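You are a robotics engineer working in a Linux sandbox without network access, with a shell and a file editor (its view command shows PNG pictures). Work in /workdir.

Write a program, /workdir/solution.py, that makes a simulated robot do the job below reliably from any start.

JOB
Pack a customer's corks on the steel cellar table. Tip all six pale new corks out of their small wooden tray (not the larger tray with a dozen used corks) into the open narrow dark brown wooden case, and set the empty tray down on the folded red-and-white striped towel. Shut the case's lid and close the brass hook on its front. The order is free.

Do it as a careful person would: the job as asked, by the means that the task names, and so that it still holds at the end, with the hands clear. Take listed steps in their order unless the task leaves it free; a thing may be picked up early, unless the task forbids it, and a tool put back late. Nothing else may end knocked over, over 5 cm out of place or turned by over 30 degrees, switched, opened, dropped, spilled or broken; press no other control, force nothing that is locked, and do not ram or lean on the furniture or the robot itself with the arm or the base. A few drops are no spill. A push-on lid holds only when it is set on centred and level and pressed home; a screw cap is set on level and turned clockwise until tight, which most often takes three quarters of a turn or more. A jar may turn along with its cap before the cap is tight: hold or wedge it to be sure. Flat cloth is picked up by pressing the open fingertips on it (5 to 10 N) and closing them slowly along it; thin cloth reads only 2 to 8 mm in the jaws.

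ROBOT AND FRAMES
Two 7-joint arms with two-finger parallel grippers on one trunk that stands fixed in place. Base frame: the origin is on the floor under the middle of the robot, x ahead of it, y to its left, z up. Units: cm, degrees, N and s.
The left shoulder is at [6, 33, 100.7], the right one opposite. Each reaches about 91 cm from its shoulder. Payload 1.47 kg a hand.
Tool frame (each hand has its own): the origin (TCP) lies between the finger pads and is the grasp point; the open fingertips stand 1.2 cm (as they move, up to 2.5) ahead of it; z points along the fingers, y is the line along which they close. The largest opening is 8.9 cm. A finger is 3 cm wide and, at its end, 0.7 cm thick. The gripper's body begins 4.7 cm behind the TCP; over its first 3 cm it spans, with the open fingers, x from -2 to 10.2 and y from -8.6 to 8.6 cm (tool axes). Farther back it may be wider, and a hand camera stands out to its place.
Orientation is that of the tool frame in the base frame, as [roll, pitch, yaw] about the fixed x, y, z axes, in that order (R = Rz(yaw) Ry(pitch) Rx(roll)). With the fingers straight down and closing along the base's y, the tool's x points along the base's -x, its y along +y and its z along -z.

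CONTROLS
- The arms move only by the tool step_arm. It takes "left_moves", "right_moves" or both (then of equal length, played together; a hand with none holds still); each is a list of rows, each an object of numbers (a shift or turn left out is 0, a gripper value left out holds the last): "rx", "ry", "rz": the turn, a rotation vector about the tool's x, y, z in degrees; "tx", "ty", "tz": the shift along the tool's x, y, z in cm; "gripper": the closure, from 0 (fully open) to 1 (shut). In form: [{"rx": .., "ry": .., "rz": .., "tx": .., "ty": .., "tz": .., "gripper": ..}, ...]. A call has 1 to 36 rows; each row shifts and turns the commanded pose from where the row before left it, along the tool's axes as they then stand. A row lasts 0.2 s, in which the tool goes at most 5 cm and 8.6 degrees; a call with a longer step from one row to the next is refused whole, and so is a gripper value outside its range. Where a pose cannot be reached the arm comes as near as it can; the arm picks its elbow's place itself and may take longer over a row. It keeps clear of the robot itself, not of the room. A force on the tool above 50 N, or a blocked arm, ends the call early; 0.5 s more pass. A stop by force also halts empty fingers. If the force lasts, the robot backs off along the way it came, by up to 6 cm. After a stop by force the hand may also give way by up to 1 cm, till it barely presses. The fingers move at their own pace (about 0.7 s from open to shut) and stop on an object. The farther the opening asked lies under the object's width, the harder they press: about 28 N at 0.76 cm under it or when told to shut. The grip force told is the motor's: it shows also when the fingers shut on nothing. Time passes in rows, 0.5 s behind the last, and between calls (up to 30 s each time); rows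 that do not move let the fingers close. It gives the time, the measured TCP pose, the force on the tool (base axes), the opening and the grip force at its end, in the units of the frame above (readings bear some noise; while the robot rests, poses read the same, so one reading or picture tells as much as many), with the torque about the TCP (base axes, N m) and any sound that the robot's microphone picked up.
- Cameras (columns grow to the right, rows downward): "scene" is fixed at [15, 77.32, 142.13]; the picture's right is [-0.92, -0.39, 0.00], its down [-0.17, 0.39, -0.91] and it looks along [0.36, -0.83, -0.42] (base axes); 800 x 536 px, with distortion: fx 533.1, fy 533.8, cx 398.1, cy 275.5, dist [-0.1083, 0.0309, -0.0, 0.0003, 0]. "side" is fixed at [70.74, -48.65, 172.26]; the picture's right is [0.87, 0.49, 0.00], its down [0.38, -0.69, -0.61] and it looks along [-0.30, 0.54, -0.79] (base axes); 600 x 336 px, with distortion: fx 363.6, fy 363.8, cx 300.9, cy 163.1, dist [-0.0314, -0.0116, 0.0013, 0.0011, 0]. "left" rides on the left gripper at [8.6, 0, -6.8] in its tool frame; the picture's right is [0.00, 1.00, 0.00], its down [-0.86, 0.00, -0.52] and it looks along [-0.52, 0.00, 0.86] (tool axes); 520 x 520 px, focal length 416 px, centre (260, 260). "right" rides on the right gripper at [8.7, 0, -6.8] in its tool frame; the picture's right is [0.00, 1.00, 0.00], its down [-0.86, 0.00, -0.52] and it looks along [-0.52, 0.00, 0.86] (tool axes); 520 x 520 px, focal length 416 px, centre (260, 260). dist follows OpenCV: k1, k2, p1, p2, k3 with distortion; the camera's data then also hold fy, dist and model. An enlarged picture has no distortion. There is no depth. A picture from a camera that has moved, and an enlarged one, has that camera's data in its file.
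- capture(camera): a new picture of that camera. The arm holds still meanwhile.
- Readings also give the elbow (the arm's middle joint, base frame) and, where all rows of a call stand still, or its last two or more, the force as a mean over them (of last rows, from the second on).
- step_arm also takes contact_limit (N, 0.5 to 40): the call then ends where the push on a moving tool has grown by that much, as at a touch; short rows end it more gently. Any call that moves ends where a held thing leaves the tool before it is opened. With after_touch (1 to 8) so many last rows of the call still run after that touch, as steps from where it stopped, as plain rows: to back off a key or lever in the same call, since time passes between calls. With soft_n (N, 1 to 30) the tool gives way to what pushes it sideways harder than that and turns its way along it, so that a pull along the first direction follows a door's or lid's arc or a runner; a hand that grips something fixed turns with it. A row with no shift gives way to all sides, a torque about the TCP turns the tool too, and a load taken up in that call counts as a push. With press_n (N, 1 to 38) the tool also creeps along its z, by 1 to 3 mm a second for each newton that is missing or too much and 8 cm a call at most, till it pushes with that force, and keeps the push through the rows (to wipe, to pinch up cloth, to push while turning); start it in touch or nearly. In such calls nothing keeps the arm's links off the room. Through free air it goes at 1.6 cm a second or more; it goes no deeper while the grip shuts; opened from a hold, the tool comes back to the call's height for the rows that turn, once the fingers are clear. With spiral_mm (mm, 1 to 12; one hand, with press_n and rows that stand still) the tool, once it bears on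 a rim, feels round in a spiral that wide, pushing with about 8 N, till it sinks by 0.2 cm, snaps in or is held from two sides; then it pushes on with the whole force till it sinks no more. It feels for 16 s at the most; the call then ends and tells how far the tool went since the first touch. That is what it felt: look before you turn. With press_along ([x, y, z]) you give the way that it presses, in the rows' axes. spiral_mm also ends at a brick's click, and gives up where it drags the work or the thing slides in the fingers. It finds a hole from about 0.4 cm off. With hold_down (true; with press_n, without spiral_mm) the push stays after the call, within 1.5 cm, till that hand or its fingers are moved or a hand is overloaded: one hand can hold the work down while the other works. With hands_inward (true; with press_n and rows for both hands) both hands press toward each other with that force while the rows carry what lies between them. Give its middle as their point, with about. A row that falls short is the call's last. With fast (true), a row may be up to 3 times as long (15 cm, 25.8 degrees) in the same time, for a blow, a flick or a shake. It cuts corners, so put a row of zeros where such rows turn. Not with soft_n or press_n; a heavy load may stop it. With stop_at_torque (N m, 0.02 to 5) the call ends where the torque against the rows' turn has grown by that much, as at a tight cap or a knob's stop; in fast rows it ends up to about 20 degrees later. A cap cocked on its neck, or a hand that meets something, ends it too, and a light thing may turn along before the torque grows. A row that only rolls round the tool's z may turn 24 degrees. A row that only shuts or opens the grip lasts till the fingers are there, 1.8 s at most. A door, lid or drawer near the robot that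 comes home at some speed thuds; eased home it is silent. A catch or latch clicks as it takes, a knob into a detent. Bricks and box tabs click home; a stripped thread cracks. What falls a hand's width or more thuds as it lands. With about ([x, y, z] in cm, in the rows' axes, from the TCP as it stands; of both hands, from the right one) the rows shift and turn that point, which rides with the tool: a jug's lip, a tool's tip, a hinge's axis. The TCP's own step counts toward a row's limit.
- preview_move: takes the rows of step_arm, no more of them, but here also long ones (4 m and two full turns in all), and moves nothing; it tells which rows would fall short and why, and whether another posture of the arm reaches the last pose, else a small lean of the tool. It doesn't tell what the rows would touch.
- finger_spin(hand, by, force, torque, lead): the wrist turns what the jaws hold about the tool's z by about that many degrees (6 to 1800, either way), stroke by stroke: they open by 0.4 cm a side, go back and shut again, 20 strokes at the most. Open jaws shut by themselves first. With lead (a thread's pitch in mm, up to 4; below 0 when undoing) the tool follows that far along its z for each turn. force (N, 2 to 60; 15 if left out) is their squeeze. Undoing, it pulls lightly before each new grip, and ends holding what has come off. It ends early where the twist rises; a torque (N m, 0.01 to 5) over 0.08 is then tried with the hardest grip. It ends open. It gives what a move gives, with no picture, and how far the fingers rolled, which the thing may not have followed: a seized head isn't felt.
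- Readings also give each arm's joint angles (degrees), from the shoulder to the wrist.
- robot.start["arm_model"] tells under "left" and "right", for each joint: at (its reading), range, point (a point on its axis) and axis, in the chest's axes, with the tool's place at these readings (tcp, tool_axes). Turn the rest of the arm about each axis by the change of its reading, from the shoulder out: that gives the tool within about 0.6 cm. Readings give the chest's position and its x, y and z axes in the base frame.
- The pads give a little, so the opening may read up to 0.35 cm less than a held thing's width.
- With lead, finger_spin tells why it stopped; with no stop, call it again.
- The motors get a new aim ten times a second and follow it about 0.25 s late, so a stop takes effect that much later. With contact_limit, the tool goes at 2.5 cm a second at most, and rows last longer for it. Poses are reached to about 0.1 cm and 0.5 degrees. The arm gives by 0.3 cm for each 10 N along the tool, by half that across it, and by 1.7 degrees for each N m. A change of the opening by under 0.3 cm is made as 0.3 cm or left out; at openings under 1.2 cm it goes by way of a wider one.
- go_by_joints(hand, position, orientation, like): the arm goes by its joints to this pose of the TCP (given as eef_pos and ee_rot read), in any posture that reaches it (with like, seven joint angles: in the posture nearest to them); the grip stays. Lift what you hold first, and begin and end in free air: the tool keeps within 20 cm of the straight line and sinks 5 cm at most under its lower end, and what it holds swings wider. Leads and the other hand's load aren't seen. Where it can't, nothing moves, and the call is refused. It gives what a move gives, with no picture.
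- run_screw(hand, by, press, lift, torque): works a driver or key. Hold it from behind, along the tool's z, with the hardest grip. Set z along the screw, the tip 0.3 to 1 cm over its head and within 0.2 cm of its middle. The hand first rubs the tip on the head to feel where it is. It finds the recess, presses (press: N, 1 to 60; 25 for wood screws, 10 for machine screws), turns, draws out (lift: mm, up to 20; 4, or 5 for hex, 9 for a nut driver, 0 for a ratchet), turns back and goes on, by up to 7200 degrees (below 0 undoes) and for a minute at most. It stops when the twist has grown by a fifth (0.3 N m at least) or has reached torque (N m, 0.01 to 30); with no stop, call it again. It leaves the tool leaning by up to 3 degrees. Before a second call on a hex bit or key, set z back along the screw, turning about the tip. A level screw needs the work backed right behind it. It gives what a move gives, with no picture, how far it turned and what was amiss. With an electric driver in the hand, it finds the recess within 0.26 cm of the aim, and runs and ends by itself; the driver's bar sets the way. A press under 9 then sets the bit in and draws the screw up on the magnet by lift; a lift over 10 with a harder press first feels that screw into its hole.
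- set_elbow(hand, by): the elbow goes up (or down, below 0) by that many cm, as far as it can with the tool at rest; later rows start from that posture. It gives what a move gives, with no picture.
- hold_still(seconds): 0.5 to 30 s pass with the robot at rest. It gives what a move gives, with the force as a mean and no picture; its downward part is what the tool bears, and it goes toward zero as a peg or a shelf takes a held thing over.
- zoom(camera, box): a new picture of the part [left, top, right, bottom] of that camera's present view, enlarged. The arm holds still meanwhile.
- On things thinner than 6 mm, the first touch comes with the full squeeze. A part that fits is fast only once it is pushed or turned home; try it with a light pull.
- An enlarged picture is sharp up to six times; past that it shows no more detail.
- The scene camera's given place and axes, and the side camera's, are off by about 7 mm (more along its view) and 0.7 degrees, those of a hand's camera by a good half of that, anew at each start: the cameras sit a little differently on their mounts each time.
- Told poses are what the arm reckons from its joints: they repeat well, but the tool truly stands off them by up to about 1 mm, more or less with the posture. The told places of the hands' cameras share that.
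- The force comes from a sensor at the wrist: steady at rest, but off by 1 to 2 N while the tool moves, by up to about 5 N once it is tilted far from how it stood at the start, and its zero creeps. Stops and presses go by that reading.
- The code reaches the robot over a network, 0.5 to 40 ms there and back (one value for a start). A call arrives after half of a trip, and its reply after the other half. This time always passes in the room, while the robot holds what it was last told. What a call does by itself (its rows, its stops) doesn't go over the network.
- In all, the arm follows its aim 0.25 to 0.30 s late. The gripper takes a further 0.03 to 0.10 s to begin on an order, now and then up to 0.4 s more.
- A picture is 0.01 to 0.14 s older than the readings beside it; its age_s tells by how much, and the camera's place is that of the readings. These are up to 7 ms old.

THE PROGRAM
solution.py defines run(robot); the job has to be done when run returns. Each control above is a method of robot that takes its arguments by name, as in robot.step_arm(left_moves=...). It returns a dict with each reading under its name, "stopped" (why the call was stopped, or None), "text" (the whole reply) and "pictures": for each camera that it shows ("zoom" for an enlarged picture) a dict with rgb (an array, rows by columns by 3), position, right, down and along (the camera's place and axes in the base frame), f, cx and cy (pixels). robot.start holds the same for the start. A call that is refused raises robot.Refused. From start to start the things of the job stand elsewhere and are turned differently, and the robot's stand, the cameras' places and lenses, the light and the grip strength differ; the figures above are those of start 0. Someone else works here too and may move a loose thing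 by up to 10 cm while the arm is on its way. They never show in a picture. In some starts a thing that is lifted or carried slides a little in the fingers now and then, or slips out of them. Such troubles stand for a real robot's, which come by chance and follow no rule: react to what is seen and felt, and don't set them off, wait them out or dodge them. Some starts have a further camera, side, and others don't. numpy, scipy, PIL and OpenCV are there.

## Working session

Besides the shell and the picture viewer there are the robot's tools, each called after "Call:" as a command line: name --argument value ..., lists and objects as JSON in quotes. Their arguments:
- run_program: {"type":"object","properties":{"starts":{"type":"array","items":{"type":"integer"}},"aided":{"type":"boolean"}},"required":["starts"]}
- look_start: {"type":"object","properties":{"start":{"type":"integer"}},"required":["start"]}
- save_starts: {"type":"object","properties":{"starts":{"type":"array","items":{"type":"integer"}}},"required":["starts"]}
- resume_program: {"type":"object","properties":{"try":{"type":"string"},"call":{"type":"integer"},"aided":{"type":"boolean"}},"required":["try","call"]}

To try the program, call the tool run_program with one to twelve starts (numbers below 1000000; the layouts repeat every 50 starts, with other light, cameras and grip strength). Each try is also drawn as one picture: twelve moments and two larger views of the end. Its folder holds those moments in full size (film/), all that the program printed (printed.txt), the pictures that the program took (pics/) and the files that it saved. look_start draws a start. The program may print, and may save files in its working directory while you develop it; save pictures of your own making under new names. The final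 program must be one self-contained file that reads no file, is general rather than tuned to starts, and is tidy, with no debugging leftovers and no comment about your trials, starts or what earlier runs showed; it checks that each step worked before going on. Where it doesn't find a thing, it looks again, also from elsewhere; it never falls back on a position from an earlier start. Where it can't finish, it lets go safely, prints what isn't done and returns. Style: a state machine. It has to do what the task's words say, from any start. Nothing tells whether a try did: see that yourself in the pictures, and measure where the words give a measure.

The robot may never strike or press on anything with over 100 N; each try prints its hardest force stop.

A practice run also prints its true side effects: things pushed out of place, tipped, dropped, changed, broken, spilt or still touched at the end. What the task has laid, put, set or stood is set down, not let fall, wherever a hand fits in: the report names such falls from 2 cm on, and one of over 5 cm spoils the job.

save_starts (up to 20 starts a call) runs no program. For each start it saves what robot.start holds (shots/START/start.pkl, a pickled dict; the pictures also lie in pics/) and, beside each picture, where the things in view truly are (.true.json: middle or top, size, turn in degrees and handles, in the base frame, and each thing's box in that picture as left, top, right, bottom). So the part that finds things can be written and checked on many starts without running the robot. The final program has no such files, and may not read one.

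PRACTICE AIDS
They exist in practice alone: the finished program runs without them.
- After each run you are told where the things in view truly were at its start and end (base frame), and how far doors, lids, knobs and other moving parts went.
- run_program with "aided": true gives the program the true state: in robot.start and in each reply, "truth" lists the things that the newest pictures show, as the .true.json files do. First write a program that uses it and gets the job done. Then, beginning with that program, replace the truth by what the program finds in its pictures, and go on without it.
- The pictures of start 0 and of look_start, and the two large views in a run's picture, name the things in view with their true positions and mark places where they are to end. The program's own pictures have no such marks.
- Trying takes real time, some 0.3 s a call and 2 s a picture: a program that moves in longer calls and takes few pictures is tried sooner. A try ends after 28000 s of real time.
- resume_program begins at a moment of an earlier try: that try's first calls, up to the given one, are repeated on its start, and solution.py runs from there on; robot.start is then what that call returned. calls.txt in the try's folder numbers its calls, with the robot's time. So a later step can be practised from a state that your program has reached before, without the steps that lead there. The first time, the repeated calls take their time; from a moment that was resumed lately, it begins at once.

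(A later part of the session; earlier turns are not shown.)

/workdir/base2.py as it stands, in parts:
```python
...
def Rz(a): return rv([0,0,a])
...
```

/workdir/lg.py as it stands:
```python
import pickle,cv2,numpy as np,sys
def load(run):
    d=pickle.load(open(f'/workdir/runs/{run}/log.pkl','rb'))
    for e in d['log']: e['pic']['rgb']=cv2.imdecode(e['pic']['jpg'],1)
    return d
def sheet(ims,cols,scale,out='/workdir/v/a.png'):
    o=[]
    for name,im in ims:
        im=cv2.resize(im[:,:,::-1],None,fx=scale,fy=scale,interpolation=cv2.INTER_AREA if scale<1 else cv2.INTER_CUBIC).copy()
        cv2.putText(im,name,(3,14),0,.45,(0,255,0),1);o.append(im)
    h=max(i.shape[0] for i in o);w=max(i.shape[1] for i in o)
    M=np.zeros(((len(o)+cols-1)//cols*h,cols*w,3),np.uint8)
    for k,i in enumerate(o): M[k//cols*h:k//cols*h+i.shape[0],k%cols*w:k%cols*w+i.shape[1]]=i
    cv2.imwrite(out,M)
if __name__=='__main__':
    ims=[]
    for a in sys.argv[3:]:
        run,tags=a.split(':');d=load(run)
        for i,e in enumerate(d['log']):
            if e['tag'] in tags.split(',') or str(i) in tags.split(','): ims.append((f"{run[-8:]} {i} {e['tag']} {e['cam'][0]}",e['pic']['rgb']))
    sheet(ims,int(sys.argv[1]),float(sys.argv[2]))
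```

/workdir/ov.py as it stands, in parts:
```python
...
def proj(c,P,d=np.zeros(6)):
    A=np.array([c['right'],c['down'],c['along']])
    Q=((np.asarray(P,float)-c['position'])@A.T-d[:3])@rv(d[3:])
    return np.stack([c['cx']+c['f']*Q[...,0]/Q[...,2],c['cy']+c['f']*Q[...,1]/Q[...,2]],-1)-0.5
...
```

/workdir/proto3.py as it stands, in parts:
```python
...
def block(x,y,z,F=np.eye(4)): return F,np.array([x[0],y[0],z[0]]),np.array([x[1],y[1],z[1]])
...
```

View /workdir/v/a.png

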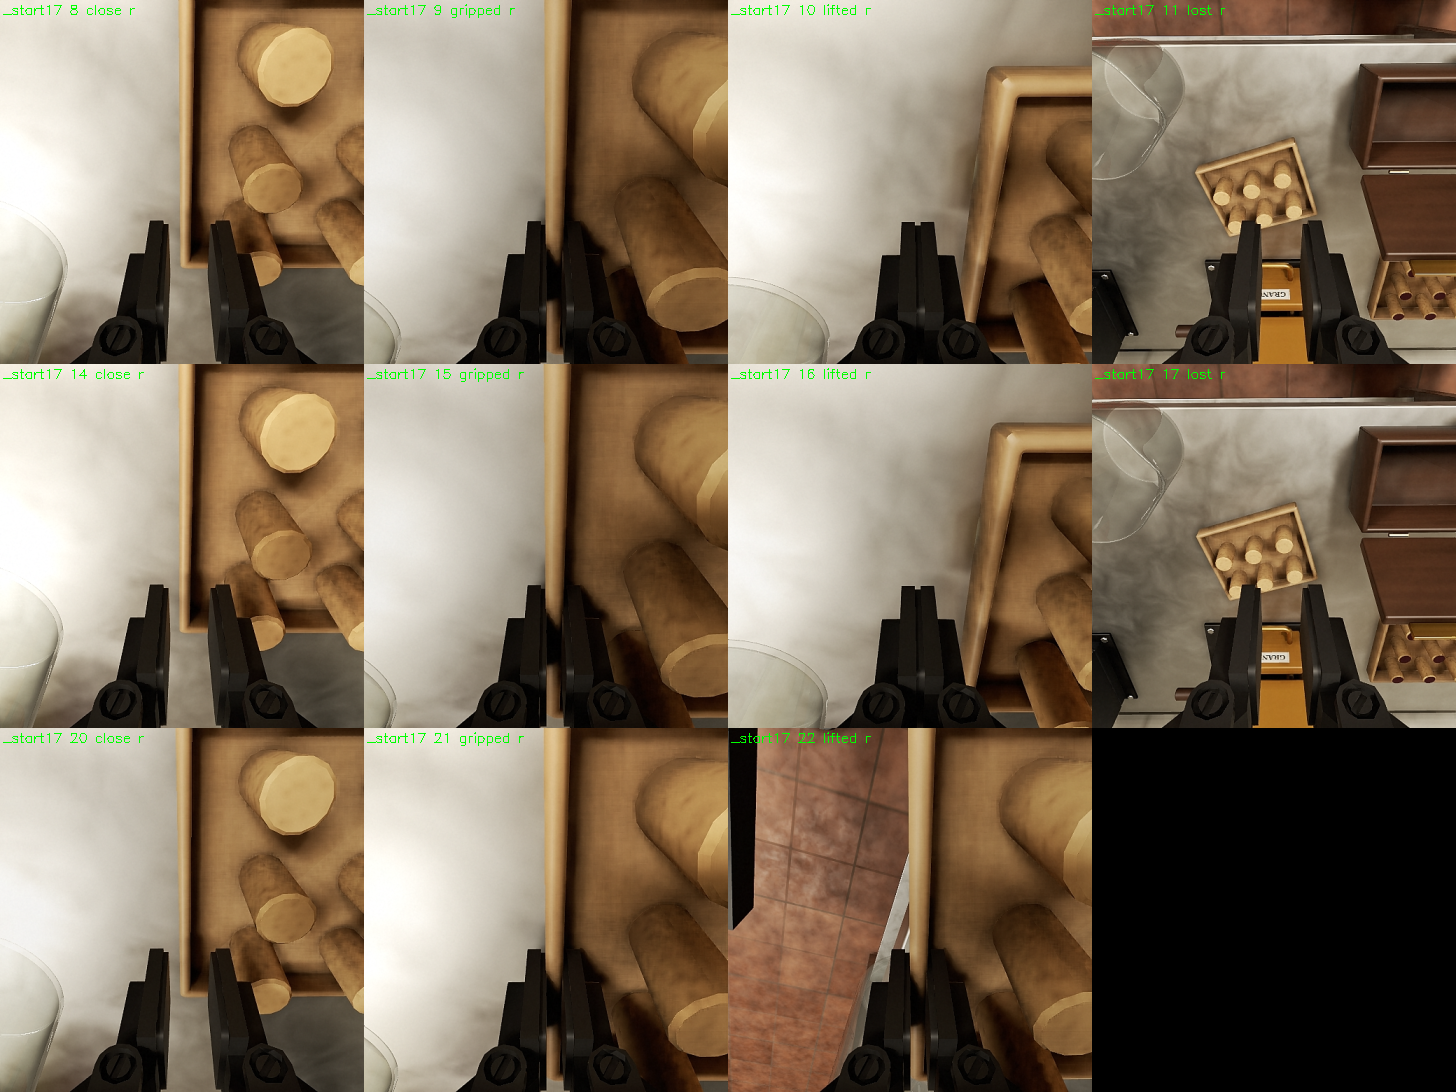

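```bash
cd /workdir && cat > col.py <<'E'
import pickle,json,numpy as np,cv2,glob
from ov import proj
from base2 import *
def ap(M,P): return P@M[:3,:3].T+M[:3,3]
def T(R=np.eye(3),p=(0,0,0)):
    M=np.eye(4);M[:3,:3]=R;M[:3,3]=p;return M
import lg,os
rows=[]
for run in sorted(glob.glob('runs/01[12]_*')):
    d=lg.load(os.path.basename(run))
    for e in d['log']:
        if e['tag']!='survey': continue
        c={k:(np.array(v) if isinstance(v,list) else v) for k,v in e['pic'].items()};im=cv2.GaussianBlur(c['rgb'].astype(np.float32),(0,0),1.2)
        lum=im.mean(2);ch=np.log((im[...,0]+2)/(im[...,2]+2));ok=lum>70
        lo,hi=np.percentile(ch[ok],[3,25]);wh=np.median(im[ok&(ch>lo)&(ch<hi)],0)
        def at(P):
            p=np.round(proj(c,P)).astype(int);k=(p>0).all(1)&(p<519).all(1)
            if not k.any(): return '-'
            v=np.median(im[p[k,1],p[k,0]],0)/wh
            return f"{v[1]:.2f},{np.log(v[0]/v[1]):.2f},{np.log(v[1]/v[2]):.2f}"
        tr={t['name']:t for t in e['truth']};o=f"{run[-7:]} {e['cam'][0]} W{np.round(wh).astype(int)}"
        C=T(Rz(tr['presentation case']['yaw']+90),tr['presentation case']['centre'][:2]+[88])
        o+=' lid '+at(ap(C,np.array([[7.2,y,13] for y in range(-10,11,2)])))
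        if e['cam']=='right':
            H=T(Rz(tr['cork tray']['yaw']),tr['cork tray']['centre'][:2]+[88])
            o+=' fl '+at(ap(H,np.array([[x,0,.6] for x in range(-4,5)])))+' cork '+at(np.array([t['centre'] for t in e['truth'] if t['name']=='new cork'])+[0,0,2.2])
            o+=' tab '+at(ap(H,np.array([[x,y,0] for x in(-9,9) for y in(-8,8)])))+' floor '+at(np.array([[38,y,0] for y in range(-30,-10,3)]))
            print(o)
E
python3 col.py
```

```text
start19 r W[136 127 113] lid 0.28,0.49,0.46 fl 0.76,0.28,0.35 cork 1.40,0.11,0.30 tab 0.93,0.01,-0.01 floor 0.53,0.34,0.15
_start2 r W[143 136 124] lid 0.22,0.50,0.49 fl 0.58,0.31,0.45 cork 1.15,0.13,0.34 tab 0.67,0.06,0.10 floor 0.57,0.36,0.19
start28 r W[146 135 122] lid 0.32,0.45,0.35 fl 0.93,0.16,0.34 cork 1.10,0.12,0.36 tab 0.58,0.16,0.30 floor 0.58,0.37,0.21
_start3 r W[145 139 129] lid 0.31,0.43,0.32 fl 0.80,0.21,0.38 cork 1.17,0.10,0.31 tab 0.64,0.06,0.11 floor 0.60,0.35,0.20
_start4 r W[179 162 143] lid 0.31,0.40,0.32 fl 0.92,0.17,0.35 cork 1.09,0.13,0.36 tab 0.64,0.10,0.12 floor 0.56,0.36,0.20
_start5 r W[173 166 150] lid 0.29,0.05,0.00 fl 0.96,0.16,0.31 cork 1.33,0.04,0.15 tab 0.86,0.03,0.05 floor 0.72,0.30,0.17
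_start6 r W[143 129 115] lid 0.26,0.51,0.37 fl 0.73,0.28,0.40 cork 1.28,0.10,0.33 tab 0.73,0.06,0.06 floor 0.53,0.37,0.19
_start8 r W[178 172 159] lid 0.29,0.48,0.35 fl 0.72,0.25,0.35 cork 1.09,0.13,0.34 tab 0.64,0.10,0.11 floor 0.45,0.37,0.18
start10 r W[154 145 133] lid 0.29,0.41,0.32 fl 0.72,0.27,0.38 cork 1.05,0.12,0.30 tab 0.68,0.06,0.08 floor 0.57,0.36,0.19
start11 r W[172 150 129] lid 0.31,0.48,0.37 fl 0.81,0.23,0.33 cork 1.27,0.07,0.24 tab 0.62,0.12,0.05 floor 0.66,0.34,0.17
start12 r W[144 138 127] lid 0.24,0.05,0.06 fl 0.71,0.28,0.39 cork 1.27,0.10,0.29 tab 0.68,0.06,0.08 floor 0.61,0.37,0.20
start17 r W[180 170 150] lid 0.29,0.46,0.37 fl 1.11,0.10,0.27 cork 1.17,0.08,0.23 tab 0.69,0.06,0.08 floor 0.48,0.36,0.20
_start2 r W[143 136 124] lid 0.22,0.51,0.47 fl 0.56,0.31,0.48 cork 1.12,0.14,0.34 tab 0.67,0.06,0.14 floor 0.57,0.36,0.19
start28 r W[146 135 122] lid 0.31,0.46,0.34 fl 0.82,0.23,0.37 cork 1.11,0.12,0.35 tab 0.58,0.17,0.27 floor 0.58,0.37,0.21
_start3 r W[145 139 129] lid 0.31,0.44,0.30 fl 0.80,0.21,0.38 cork 1.17,0.10,0.31 tab 0.64,0.07,0.11 floor 0.60,0.34,0.20
_start4 r W[179 162 143] lid 0.31,0.41,0.31 fl 1.06,0.14,0.38 cork 1.09,0.13,0.36 tab 0.63,0.10,0.12 floor 0.56,0.36,0.20
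_start8 r W[178 173 159] lid 0.29,0.47,0.36 fl 0.72,0.24,0.36 cork 1.09,0.12,0.34 tab 0.63,0.10,0.11 floor 0.45,0.36,0.17
_start9 r W[179 168 156] lid 0.34,0.39,0.26 fl 0.59,0.31,0.43 cork 1.14,0.12,0.35 tab 0.65,0.05,0.08 floor 0.52,0.36,0.18
```

```bash
cd /workdir && python3 - <<'E'
import lg,cv2,numpy as np
ims=[]
for r in('012_start9','012_start10'):
    d=lg.load(r)
    for e in d['log']:
        if e['tag'] in('survey','survey_shut') and e['cam']=='right':
            im=(255*(e['pic']['rgb'][300:]/255.)**.5).astype(np.uint8);ims.append((r+e['tag'],im))
lg.sheet(ims,2,1.5)
E
```

```text
(no output)
```

View /workdir/v/a.png

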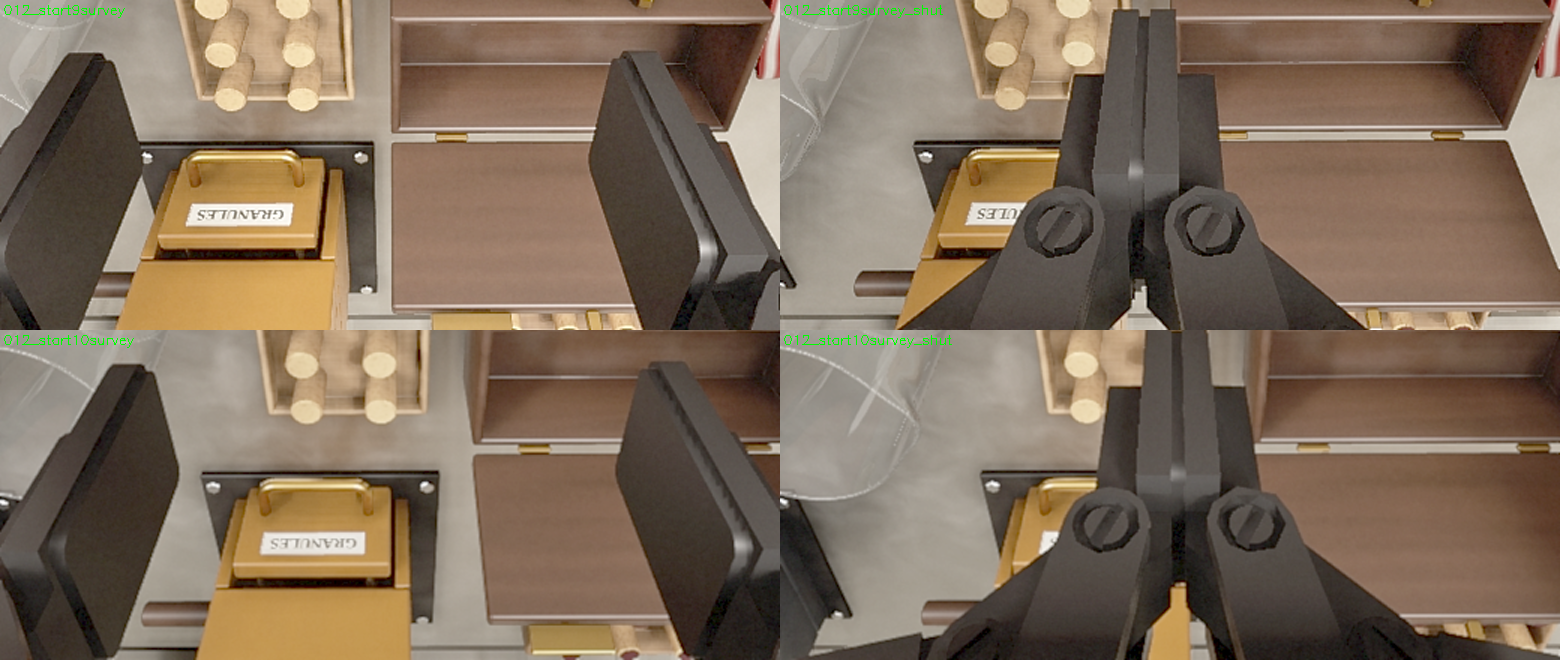

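```bash
mkdir -p /workdir/src && cd /workdir && cat > src/a_geometry.py <<'E'
import itertools

import cv2
import numpy as np
from scipy.spatial.transform import Rotation

inv = np.linalg.inv
norm = np.linalg.norm
X, Y, Z = np.eye(3)


# ---------------------------------------------------------------- geometry

def sin(degrees):
    return np.sin(np.radians(degrees))


def cos(degrees):
    return np.cos(np.radians(degrees))


def frame(axes=np.eye(3), origin=(0, 0, 0)):
    pose = np.eye(4)
    pose[:3, :3], pose[:3, 3] = axes, origin
    return pose


def shift(x=0.0, y=0.0, z=0.0):
    return frame(origin=(x, y, z))


def turn(x=0.0, y=0.0, z=0.0):
    """A turn by the rotation vector (x, y, z) in degrees."""
    return frame(Rotation.from_rotvec([x, y, z], degrees=True).as_matrix())


def twist(step):
    """The pose given by a shift and a rotation vector."""
    return shift(*step[:3]) @ turn(*step[3:])


def difference(start, end):
    """The shift and rotation vector from one pose to another, in the first one's axes."""
    step = inv(start) @ end
    return np.r_[step[:3, 3], Rotation.from_matrix(step[:3, :3]).as_rotvec(degrees=True)]


def place(pose, points):
    return np.asarray(points, float) @ pose[:3, :3].T + pose[:3, 3]


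def heading(pose):
    return np.degrees(np.arctan2(pose[1, 0], pose[0, 0]))


def slope(pose):
    return np.degrees(np.arccos(np.clip(pose[2, 2], -1, 1)))


def smooth(share):
    share = np.clip(share, 0, 1)
    return share * share * (3 - 2 * share)


def grid(*axes):
    return np.array(list(itertools.product(*axes)), float)


class Box:
    """A block given by its extents along the axes of a frame."""

    def __init__(self, x, y, z, pose=np.eye(4)):
        self.extents = np.array([x, y, z], float)
        self.pose = pose

    def at(self, pose):
        return Box(*self.extents, pose @ self.pose)

    def points(self, spacing=1.0):
        axes = [np.linspace(low, high, 2 + int((high - low) / spacing)) for low, high in self.extents]
        return place(self.pose, grid(*axes))

    def distance(self, points):
        local = place(inv(self.pose), points)
        low, high = self.extents.T
        return norm(np.maximum(0, np.maximum(low - local, local - high)), axis=-1)

    def crossed(self, eye, points, reach=1.0):
        """Whether the rays from the eye, reach times as long as to the points, meet the block."""
        start = place(inv(self.pose), eye)
        rays = place(inv(self.pose), points) - start
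        times = (self.extents.T[:, None] - start) / np.where(rays == 0, 1e-9, rays)
        enter, leave = times.min(0).max(1), times.max(0).min(1)
        return (enter < leave) & (leave > 0) & (enter < reach)


def clearance(points, boxes):
    return min(box.distance(points).min() for box in boxes)
E
cat > vis0.py <<'E'
exec(open('/workdir/src/a_geometry.py').read())
from scipy.ndimage import gaussian_filter1d, maximum_filter1d
TABLE=88.
def white_of(rgb):
    im=cv2.GaussianBlur(rgb.astype(np.float32),(0,0),1.5).reshape(-1,3)+2
    im=im[im.mean(1)>70];ch=np.log(im[:,0]/im[:,2]);lo,hi=np.percentile(ch,[3,25])
    return np.median(im[(ch>lo)&(ch<hi)],0)
class View:
    def __init__(s,pic,mount=np.eye(4),white=np.ones(3)*150,own=()):
        s.pose=frame(np.array([pic['right'],pic['down'],pic['along']]).T,pic['position'])@mount
        s.eye=s.pose[:3,3];s.f=pic['f'];s.centre=np.array([pic['cx'],pic['cy']])-.5
        s.rgb=pic['rgb'];s.own=list(own)
        im=(cv2.GaussianBlur(pic['rgb'].astype(np.float32),(0,0),.7)+6)/np.float32(white+6)
        r,g,b=np.log(im).transpose(2,0,1)
        s.colour=np.dstack([np.log(im.mean(2)),r-g,g-b])
    def project(s,P):
        q=place(inv(s.pose),P)
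        return s.centre+s.f*q[...,:2]/np.maximum(q[...,2:],1e-3)
    def inside(s,px,margin=2): return ((px>margin)&(px<np.array(s.rgb.shape[1::-1])-1-margin)).all(-1)
    def read(s,px):
        m=np.float32(np.clip(px,-9,9999))
        return cv2.remap(s.colour,m.reshape(-1,m.shape[-2],2),None,cv2.INTER_LINEAR,borderMode=cv2.BORDER_REPLICATE).reshape(*px.shape[:-1],3)
def gripper(width):
    h=width/2;tip=2.5-5.5*(1-np.sqrt(1-(h/6.9)**2))
    return [Box((-1.8,1.8),sorted((s*a,s*b)),z) for s in(-1,1) for a,b,z in((h-.15,h+1.55,(tip-4.5,tip+.15)),(h*.5,h+3.5,(-8,tip-3.3)))]
def segment(a,b,inward,spacing=.35):
    a,b=np.array(a,float),np.array(b,float);n=max(2,int(norm(b-a)/spacing));t=(np.arange(n)+.5)/n
    return np.hstack([a+t[:,None]*(b-a),np.tile((b-a)/norm(b-a),(n,1)),np.tile(inward,(n,1))])
def outline(box,eye,rho=0,ids=None,tag=''):
    e=place(inv(box.pose),eye);lo,hi=box.extents.T;out=[]
    for k in range(3):
        i,j=(k+1)%3,(k+2)%3
        for si,sj in grid((-1,1),(-1,1)):
            n=np.zeros(3);n[i],n[j]=si,sj
            c=np.where(n>0,hi,lo)
            if (si*(e[i]-c[i])>0)==(sj*(e[j]-c[j])>0): continue
            m=np.cross(np.eye(3)[k],e-c);m*=np.sign(m@n)/norm(m)
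            a=c+rho*(m-n);b=a.copy();a[k],b[k]=lo[k]+.3,hi[k]-.3
            out.append(segment(place(box.pose,a),place(box.pose,b),-box.pose[:3,:3]@m))
            if ids is not None: ids+= [f'{tag}{n.astype(int).tolist()}']*len(out[-1])
    return np.vstack(out)
BODY=Box((-5.5,5.5),(-12.5,12.5),(0,7.5))
def lidframe(a): return shift(5.7,0,7.5)@turn(y=a)
LID=Box((-11.2,-.2),(-12.5,12.5),(0,1.6))
TAB=Box((-13,-11.2),(-10,-5),(.9,1.4))
HOOKZONE=Box((-8.6,-5.5),(-2.5,6.5),(1.5,7.3))
TRAY=Box((-7.5,7.5),(-6.5,6.5),(0,2.2))
DARK=np.array([[-1/.22,0,0],[0,1/.12,0]]);PALE=np.array([[1/.12,0,0],[0,0,1/.08]])
def case_edges(eye,angle=105,rho=.15,ids=None):
    L=lidframe(angle);parts=[BODY,LID.at(L)];rest=[TAB.at(L),HOOKZONE,Box((-12.6,-11.2),(-.7,.7),(-.2,1.3),L)]
    I=[];E=np.vstack([outline(b,eye,rho,I,t) for b,t in zip(parts,'BL')])
    o=E[:,:3]-.3*E[:,6:]
    k=~np.any([b.crossed(eye,o,9) for b in parts+rest],0)
    if ids is not None: ids+=list(np.array(I)[k])
    return E[k]
def tray_edges(eye,rho=.15,ids=None):
    I=[];E=[outline(TRAY,eye,rho,I,'T')]
    for k in range(4):
        R=turn(z=90*k);a,b=(7.5,6.5)[::1-2*(k%2)];e=place(inv(R),eye)
        for x,s,name in((a,-1,'out'),(a-.6,1,'in')):
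            facing=(e[0]-x)*s<0
            if name=='out' and not facing: continue
            E.append(segment(*place(R,[[x,-b+1,2.2],[x,b-1,2.2]]),s*R[:3,0]));I+=[name+('F' if facing else 'C')]*len(E[-1])
    if ids is not None: ids+=I
    return np.vstack(E)
def normals(view,pose,E):
    P=place(pose,E[:,:3]);px=view.project(P)
    t=view.project(P+.01*E[:,3:6]@pose[:3,:3].T)-px;w=view.project(P+.01*E[:,6:9]@pose[:3,:3].T)-px
    t/=norm(t,axis=1,keepdims=True)+1e-12;n=t[:,::-1]*[1,-1];n*=np.sign((n*w).sum(1))[:,None]
    ok=view.inside(px,4)
    for b in view.own: ok&=~b.crossed(view.eye,P)
    return P,px,t,n,ok
def responses(view,px,t,n,reach,filt):
    d=np.arange(-reach-1,reach+1.1,.5)
    c=np.mean([view.read(px[:,None]+k*t[:,None]+d[:,None]*n[:,None]) for k in(-2,-1,0,1,2)],0)
    r=((c[:,4:]-c[:,:-4])@filt.T)
    r=norm(np.maximum(r,0),axis=2)
    return d[2:-2],r
def nearest(d,r,sigma):
    peak=(r[:,1:-1]>=r[:,:-2])&(r[:,1:-1]>r[:,2:])&(r[:,1:-1]>.35)
    s=peak*np.tanh(r[:,1:-1]/1.5)*np.exp(-.5*(d[1:-1]/sigma)**2)
    k=s.argmax(1)+1;i=np.arange(len(r));a,b,c=r[i,k-1],r[i,k],r[i,k+1]
    return d[k]+.25*(a-c)/np.minimum(a-2*b+c,-1e-6)*(s.max(1)>0),np.tanh(b/1.5)*(s.max(1)>0)
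E
cat > mounts.py <<'E'
from vis0 import *
import lg,glob,os,pickle,sys
def toolpose(e): 
    r=e['read'];h=e['cam'];return frame(Rotation.from_euler('xyz',r[h+'_ee_rot'],degrees=True).as_matrix(),r[h+'_eef_pos'])
def things(e):
    tr={t['name']:t for t in e['truth']};o={}
    if 'presentation case' in tr and 'sommelier case lid' in tr:
        t=tr['presentation case'];o['case']=shift(*t['centre'][:2],88)@turn(z=t['yaw']+90),tr['sommelier case lid']['now']
    if 'cork tray' in tr and tr['cork tray']['tilt']==0:
        t=tr['cork tray'];o['tray']=shift(*t['centre'])@shift(z=-1.1)@turn(z=t['yaw']),None
    return o
def mkview(e,mount,white): return View(e['pic'],mount,white,[b.at(toolpose(e)) for b in gripper(e['read'][e['cam']+'_width'])])
def solve(d,cam,stats=None):
    es=[e for e in d['log'] if e['cam']==cam and e['tag'] in('start','survey','above','near','close','lost','count','placed','end','hook_far','take_far','lid_shut')]
    white=white_of(es[0]['pic']['rgb']);x=np.zeros(6)
    base=[mkview(e,np.eye(4),white) for e in es];told=[v.pose.copy() for v in base]
    for it,reach in enumerate((14,14,12,10,8,6,5,4,3,3,2.5,2.5,2.5)):
        A=np.diag(1/np.array([.4]*3+[.5]*3)**2);b=-A@x
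        for e,v,P0 in zip(es,base,told):
            if it<3 and e['tag'] in('close','near','take_far','hook_far','lid_shut'): continue
            v.pose=P0@twist(x);v.eye=v.pose[:3,3]
            for name,(pose,a) in things(e).items():
                ids=[];eye=place(inv(pose),v.eye)
                E=case_edges(eye,a,ids=ids) if name=='case' else tray_edges(eye,ids=ids)
                P,px,t,n,ok=normals(v,pose,E)
                if name=='tray' and it<6: ok&=np.array([i[0]=='T' for i in ids])
                if ok.sum()<5: continue
                P,px,t,n=P[ok],px[ok],t[ok],n[ok]
                off,w=nearest(*responses(v,px,t,n,int(reach*1.6),DARK if name=='case' else PALE),reach)
                J=[]
                for k in range(6):
                    keep=v.pose;v.pose=P0@twist(x+np.eye(6)[k]*.01);J.append(((v.project(P)-px)*n).sum(1)/.01);v.pose=keep
                J=np.array(J).T;dist=norm(P-v.eye,axis=1)
                sc=np.maximum(reach/3,.1*v.f/dist);w2=w/(1+(off/sc)**2)/sc**2*.3
                A+=J.T@(J*w2[:,None]);b+=J.T@(w2*off)
                if stats is not None and it==12:
                    for i,o,ww,ds in zip(np.array(ids)[ok],off,w,dist): stats.setdefault(i,[]).append((o*ds/v.f,ww,ds))
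        x=x+np.linalg.solve(A,b)
    return x,white
if __name__=='__main__':
    M={};stats={}
    for run in sorted(glob.glob('runs/01[12]_*')):
        run=os.path.basename(run);d=lg.load(run)
        for cam in('right','left'): M[run,cam]=solve(d,cam,stats)
        print(run,np.round(M[run,'right'][0],2),np.round(M[run,'left'][0],2))
    pickle.dump(M,open('mounts.pkl','wb'))
    for k,v in sorted(stats.items()):
        v=np.array(v);g=v[:,1]>.3
        if len(v)>300: print(k,len(v),'found %.2f'%g.mean(),'med %.3f'%np.median(v[g,0]),'mad %.3f'%np.median(np.abs(v[g,0]-np.median(v[g,0]))))
E
time python3 mounts.py
```

```text
011_start19 [ 0.14  0.03 -0.48 -0.34 -0.64  0.35] [-0.22 -0.09  0.07 -0.58  0.57  0.01]
011_start2 [-0.28 -0.25  0.01  0.47  0.52  0.22] [ 0.12  0.03 -0.2   0.64  0.19 -0.54]
011_start28 [ 0.66  0.01 -0.3   0.55 -0.18  0.16] [-0.13  0.39  0.23  0.34  0.42  0.26]
011_start3 [-0.04  0.09  0.01  0.02  0.52  0.34] [-0.18  0.33 -0.34  0.39  0.09  0.01]
011_start4 [ 0.02  0.07 -0.02  0.23  0.42 -0.56] [ 0.31 -0.45 -0.81  0.36 -0.18  0.22]
011_start5 [ 0.25  0.22  0.2   0.15  0.   -0.04] [-0.11 -0.1   0.42 -0.05  0.14 -0.72]
011_start6 [-0.08  0.64  0.74  0.03 -0.2   0.16] [-0.22  0.04 -0.35 -0.22  0.47 -0.16]
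011_start8 [-0.05  0.16  0.5  -0.16  0.05  0.57] [-0.59 -0.05  0.1   0.11 -0.18  0.25]
012_start10 [ 0.07  0.22 -1.08 -0.21 -0.39  0.65] [-0.25 -0.37 -0.   -0.47  0.3  -0.32]
012_start11 [-0.53  0.28 -0.1   0.47 -0.25  0.13] [-0.05  0.34 -0.34  0.71  0.15 -0.41]
012_start12 [-0.57 -0.1  -0.09  0.54  0.56 -0.12] [-0.25 -0.05  0.71  0.19  0.15 -0.01]
012_start17 [-0.05 -0.26  0.37 -0.42 -0.15  0.2 ] [-0.04 -0.05 -0.68  0.38 -0.12 -0.04]
012_start2 [-0.59 -0.09 -0.2   0.7   0.91  0.22] [ 0.04 -0.16 -0.17  0.42  0.31 -0.49]
012_start28 [ 0.64 -0.07 -0.31  0.4  -0.14  0.42] [-0.19  0.22  0.22  0.12  0.5   0.3 ]
012_start3 [-0.05  0.12 -0.08  0.1   0.51  0.46] [ 0.74  0.71  0.14  0.85 -1.11 -0.06]
012_start4 [ 0.    0.05 -0.04  0.21  0.46 -0.44] [ 0.14 -0.73 -0.67  0.07 -0.05  0.2 ]
012_start8 [-0.04  0.17  0.51 -0.17  0.04  0.49] [-0.32 -0.22  0.3  -0.09 -0.55  0.35]
012_start9 [ 0.28  0.1  -0.77 -0.23  0.34 -0.11] [-0.41 -0.18  0.4  -0.54  0.31 -0.22]
B[-1, -1, 0] 1385 found 0.83 med 0.036 mad 0.069
B[-1, 0, -1] 4224 found 0.96 med 0.015 mad 0.046
B[-1, 0, 1] 907 found 0.77 med -0.029 mad 0.056
B[-1, 1, 0] 1194 found 0.90 med 0.029 mad 0.059
B[0, -1, -1] 947 found 0.92 med 0.125 mad 0.104
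B[0, -1, 1] 1353 found 0.67 med 0.003 mad 0.097
B[0, 1, -1] 1457 found 0.82 med 0.035 mad 0.093
B[0, 1, 1] 886 found 0.91 med 0.012 mad 0.111
B[1, -1, 0] 570 found 1.00 med 0.093 mad 0.053
B[1, 0, 1] 6280 found 0.94 med 0.044 mad 0.045
B[1, 1, 0] 930 found 0.99 med 0.016 mad 0.043
L[-1, 0, 1] 1997 found 0.95 med 0.063 mad 0.047
L[0, -1, -1] 1162 found 0.83 med 0.044 mad 0.089
L[0, -1, 1] 1854 found 0.88 med 0.058 mad 0.056
L[0, 1, -1] 681 found 0.84 med 0.089 mad 0.097
L[0, 1, 1] 2247 found 0.91 med 0.045 mad 0.065
L[1, 0, -1] 6270 found 0.96 med 0.167 mad 0.052
L[1, 0, 1] 3072 found 0.98 med 0.041 mad 0.051
T[-1, 0, -1] 1289 found 0.81 med -0.012 mad 0.058
T[-1, 0, 1] 2754 found 0.93 med -0.007 mad 0.051
T[0, -1, -1] 1949 found 0.95 med 0.026 mad 0.057
T[0, -1, 1] 3353 found 0.99 med 0.008 mad 0.044
T[0, 1, -1] 1579 found 0.95 med 0.023 mad 0.062
T[0, 1, 1] 3509 found 0.97 med 0.018 mad 0.049
T[1, 0, -1] 2498 found 0.83 med 0.050 mad 0.089
T[1, 0, 1] 2287 found 0.92 med 0.005 mad 0.055
inC 7119 found 0.88 med 0.062 mad 0.064
inF 10144 found 0.91 med 0.008 mad 0.053
outF 6271 found 0.93 med -0.027 mad 0.076
real	0m39.121s
user	0m38.439s
sys	0m0.426s
```

```bash
cd /workdir && cat > fing0.py <<'E'
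from mounts import *
M=pickle.load(open('mounts.pkl','rb'))
def toolview(e,x,white):
    v=mkview(e,twist(x),white);v.pose=inv(toolpose(e))@v.pose;v.eye=v.pose[:3,3];v.own=[];return v
if __name__=='__main__':
    ims=[]
    for tag in('survey','survey_shut'):
        acc=[]
        for run in('011_start4','011_start5','011_start3','012_start8','012_start17','011_start28'):
            d=lg.load(run);e=[e for e in d['log'] if e['tag']==tag and e['cam']=='right'][0]
            v=toolview(e,*M[run,'right'])
            s=120;y0=2.8 if tag=='survey' else -.5
            U,V=np.meshgrid(np.arange(0,5.5,1/s)+y0,np.arange(3,-4,-1/s))
            for sg in(1,-1):
                P=np.stack([U*0+1.6,sg*U,V],-1);m=np.float32(v.project(P))
                acc.append(cv2.remap(v.rgb,m[...,0],m[...,1],cv2.INTER_CUBIC).astype(float))
        im=(255*(np.mean(acc,0)/255)**.45).astype(np.uint8)
        for a in np.arange(-1,9,.5):
            x=int((a-y0)*s)
            if 0<=x<im.shape[1]: im[::5,x]=(0,255,0);cv2.putText(im,str(a),(x+2,30),0,.4,(255,0,0),1)
        for a in np.arange(-4,3,.5):
            y=int((3-a)*s)
            if y<im.shape[0]: im[y,::5]=(0,255,0);cv2.putText(im,str(a),(2,y-2),0,.4,(255,0,0),1)
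        ims.append((tag,im))
    lg.sheet(ims,2,1.0001);print(inv(toolpose(e))@mkview(e,np.eye(4),np.ones(3)).pose)
E
python3 fing0.py
```

```text
[[ 1.30547165e-03 -8.55508973e-01 -5.17791499e-01  8.53377236e+00]
 [ 1.00001066e+00  1.70743591e-03 -2.96996487e-04  9.70556539e-03]
 [ 1.10456368e-03 -5.17789438e-01  8.55497782e-01 -6.79025294e+00]
 [ 0.00000000e+00  0.00000000e+00  0.00000000e+00  1.00000000e+00]]
```

View /workdir/v/a.png

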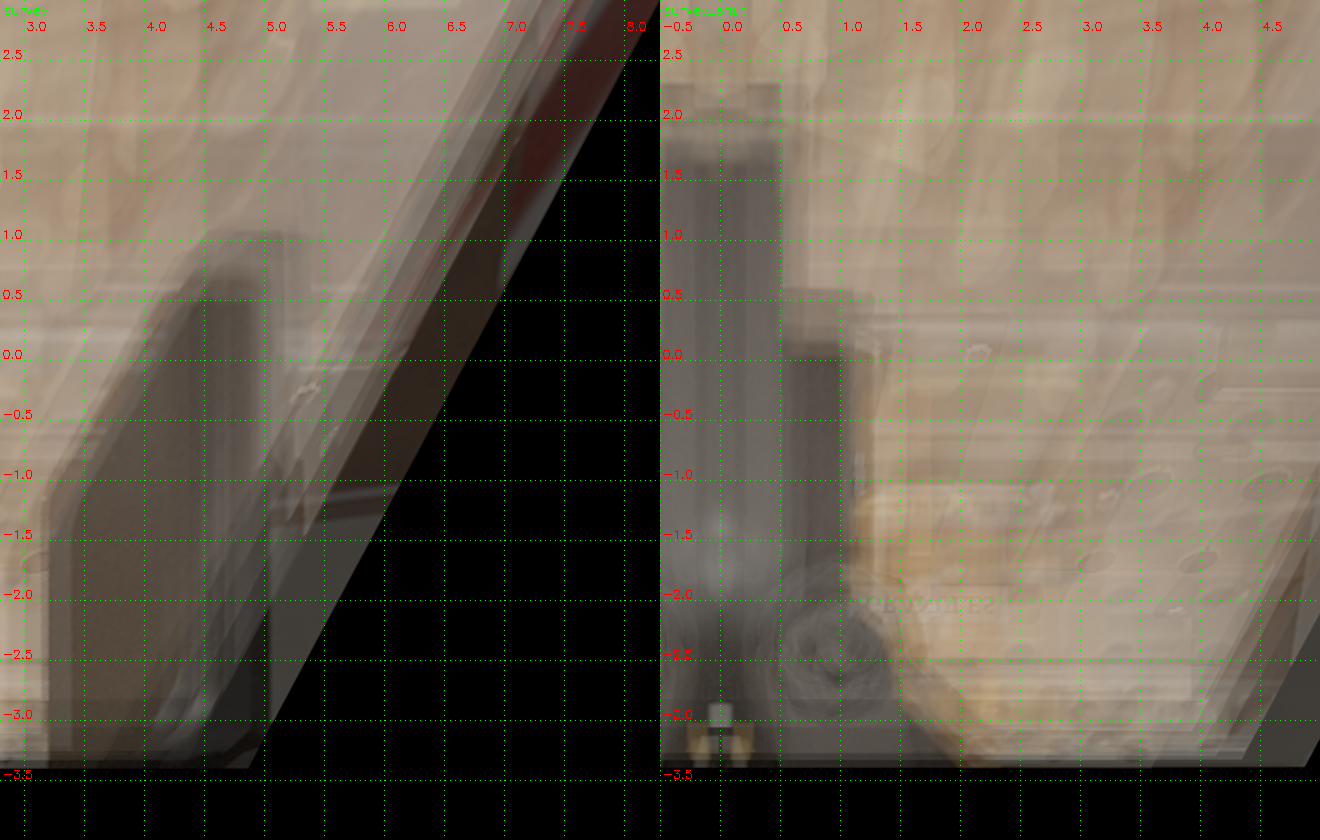

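```bash
cd /workdir && python3 - <<'E'
from fing0 import *
ims=[]
run='012_start4';d=lg.load(run)
for tag,box in(('survey',(0,320,140,520)),('survey_shut',(160,290,380,520))):
    e=[e for e in d['log'] if e['tag']==tag and e['cam']=='right'][0]
    s=4;im=cv2.resize(e['pic']['rgb'][box[1]:box[3],box[0]:box[2]],None,fx=s,fy=s,interpolation=cv2.INTER_CUBIC)
    im=(255*(im/255)**.5).astype(np.uint8)
    for a in range(box[0],box[2],20): x=(a-box[0])*s+2;im[::6,x]=(0,255,0);cv2.putText(im,str(a),(x+2,30),0,.4,(255,0,0),1)
    for a in range(300,520,20):
        y=(a-box[1])*s+2
        if y>0: im[y,::6]=(0,255,0);cv2.putText(im,str(a),(2,y-2),0,.4,(255,0,0),1)
    ims.append((tag,im))
lg.sheet(ims,2,1.0001)
E
```

```text
(no output)
```

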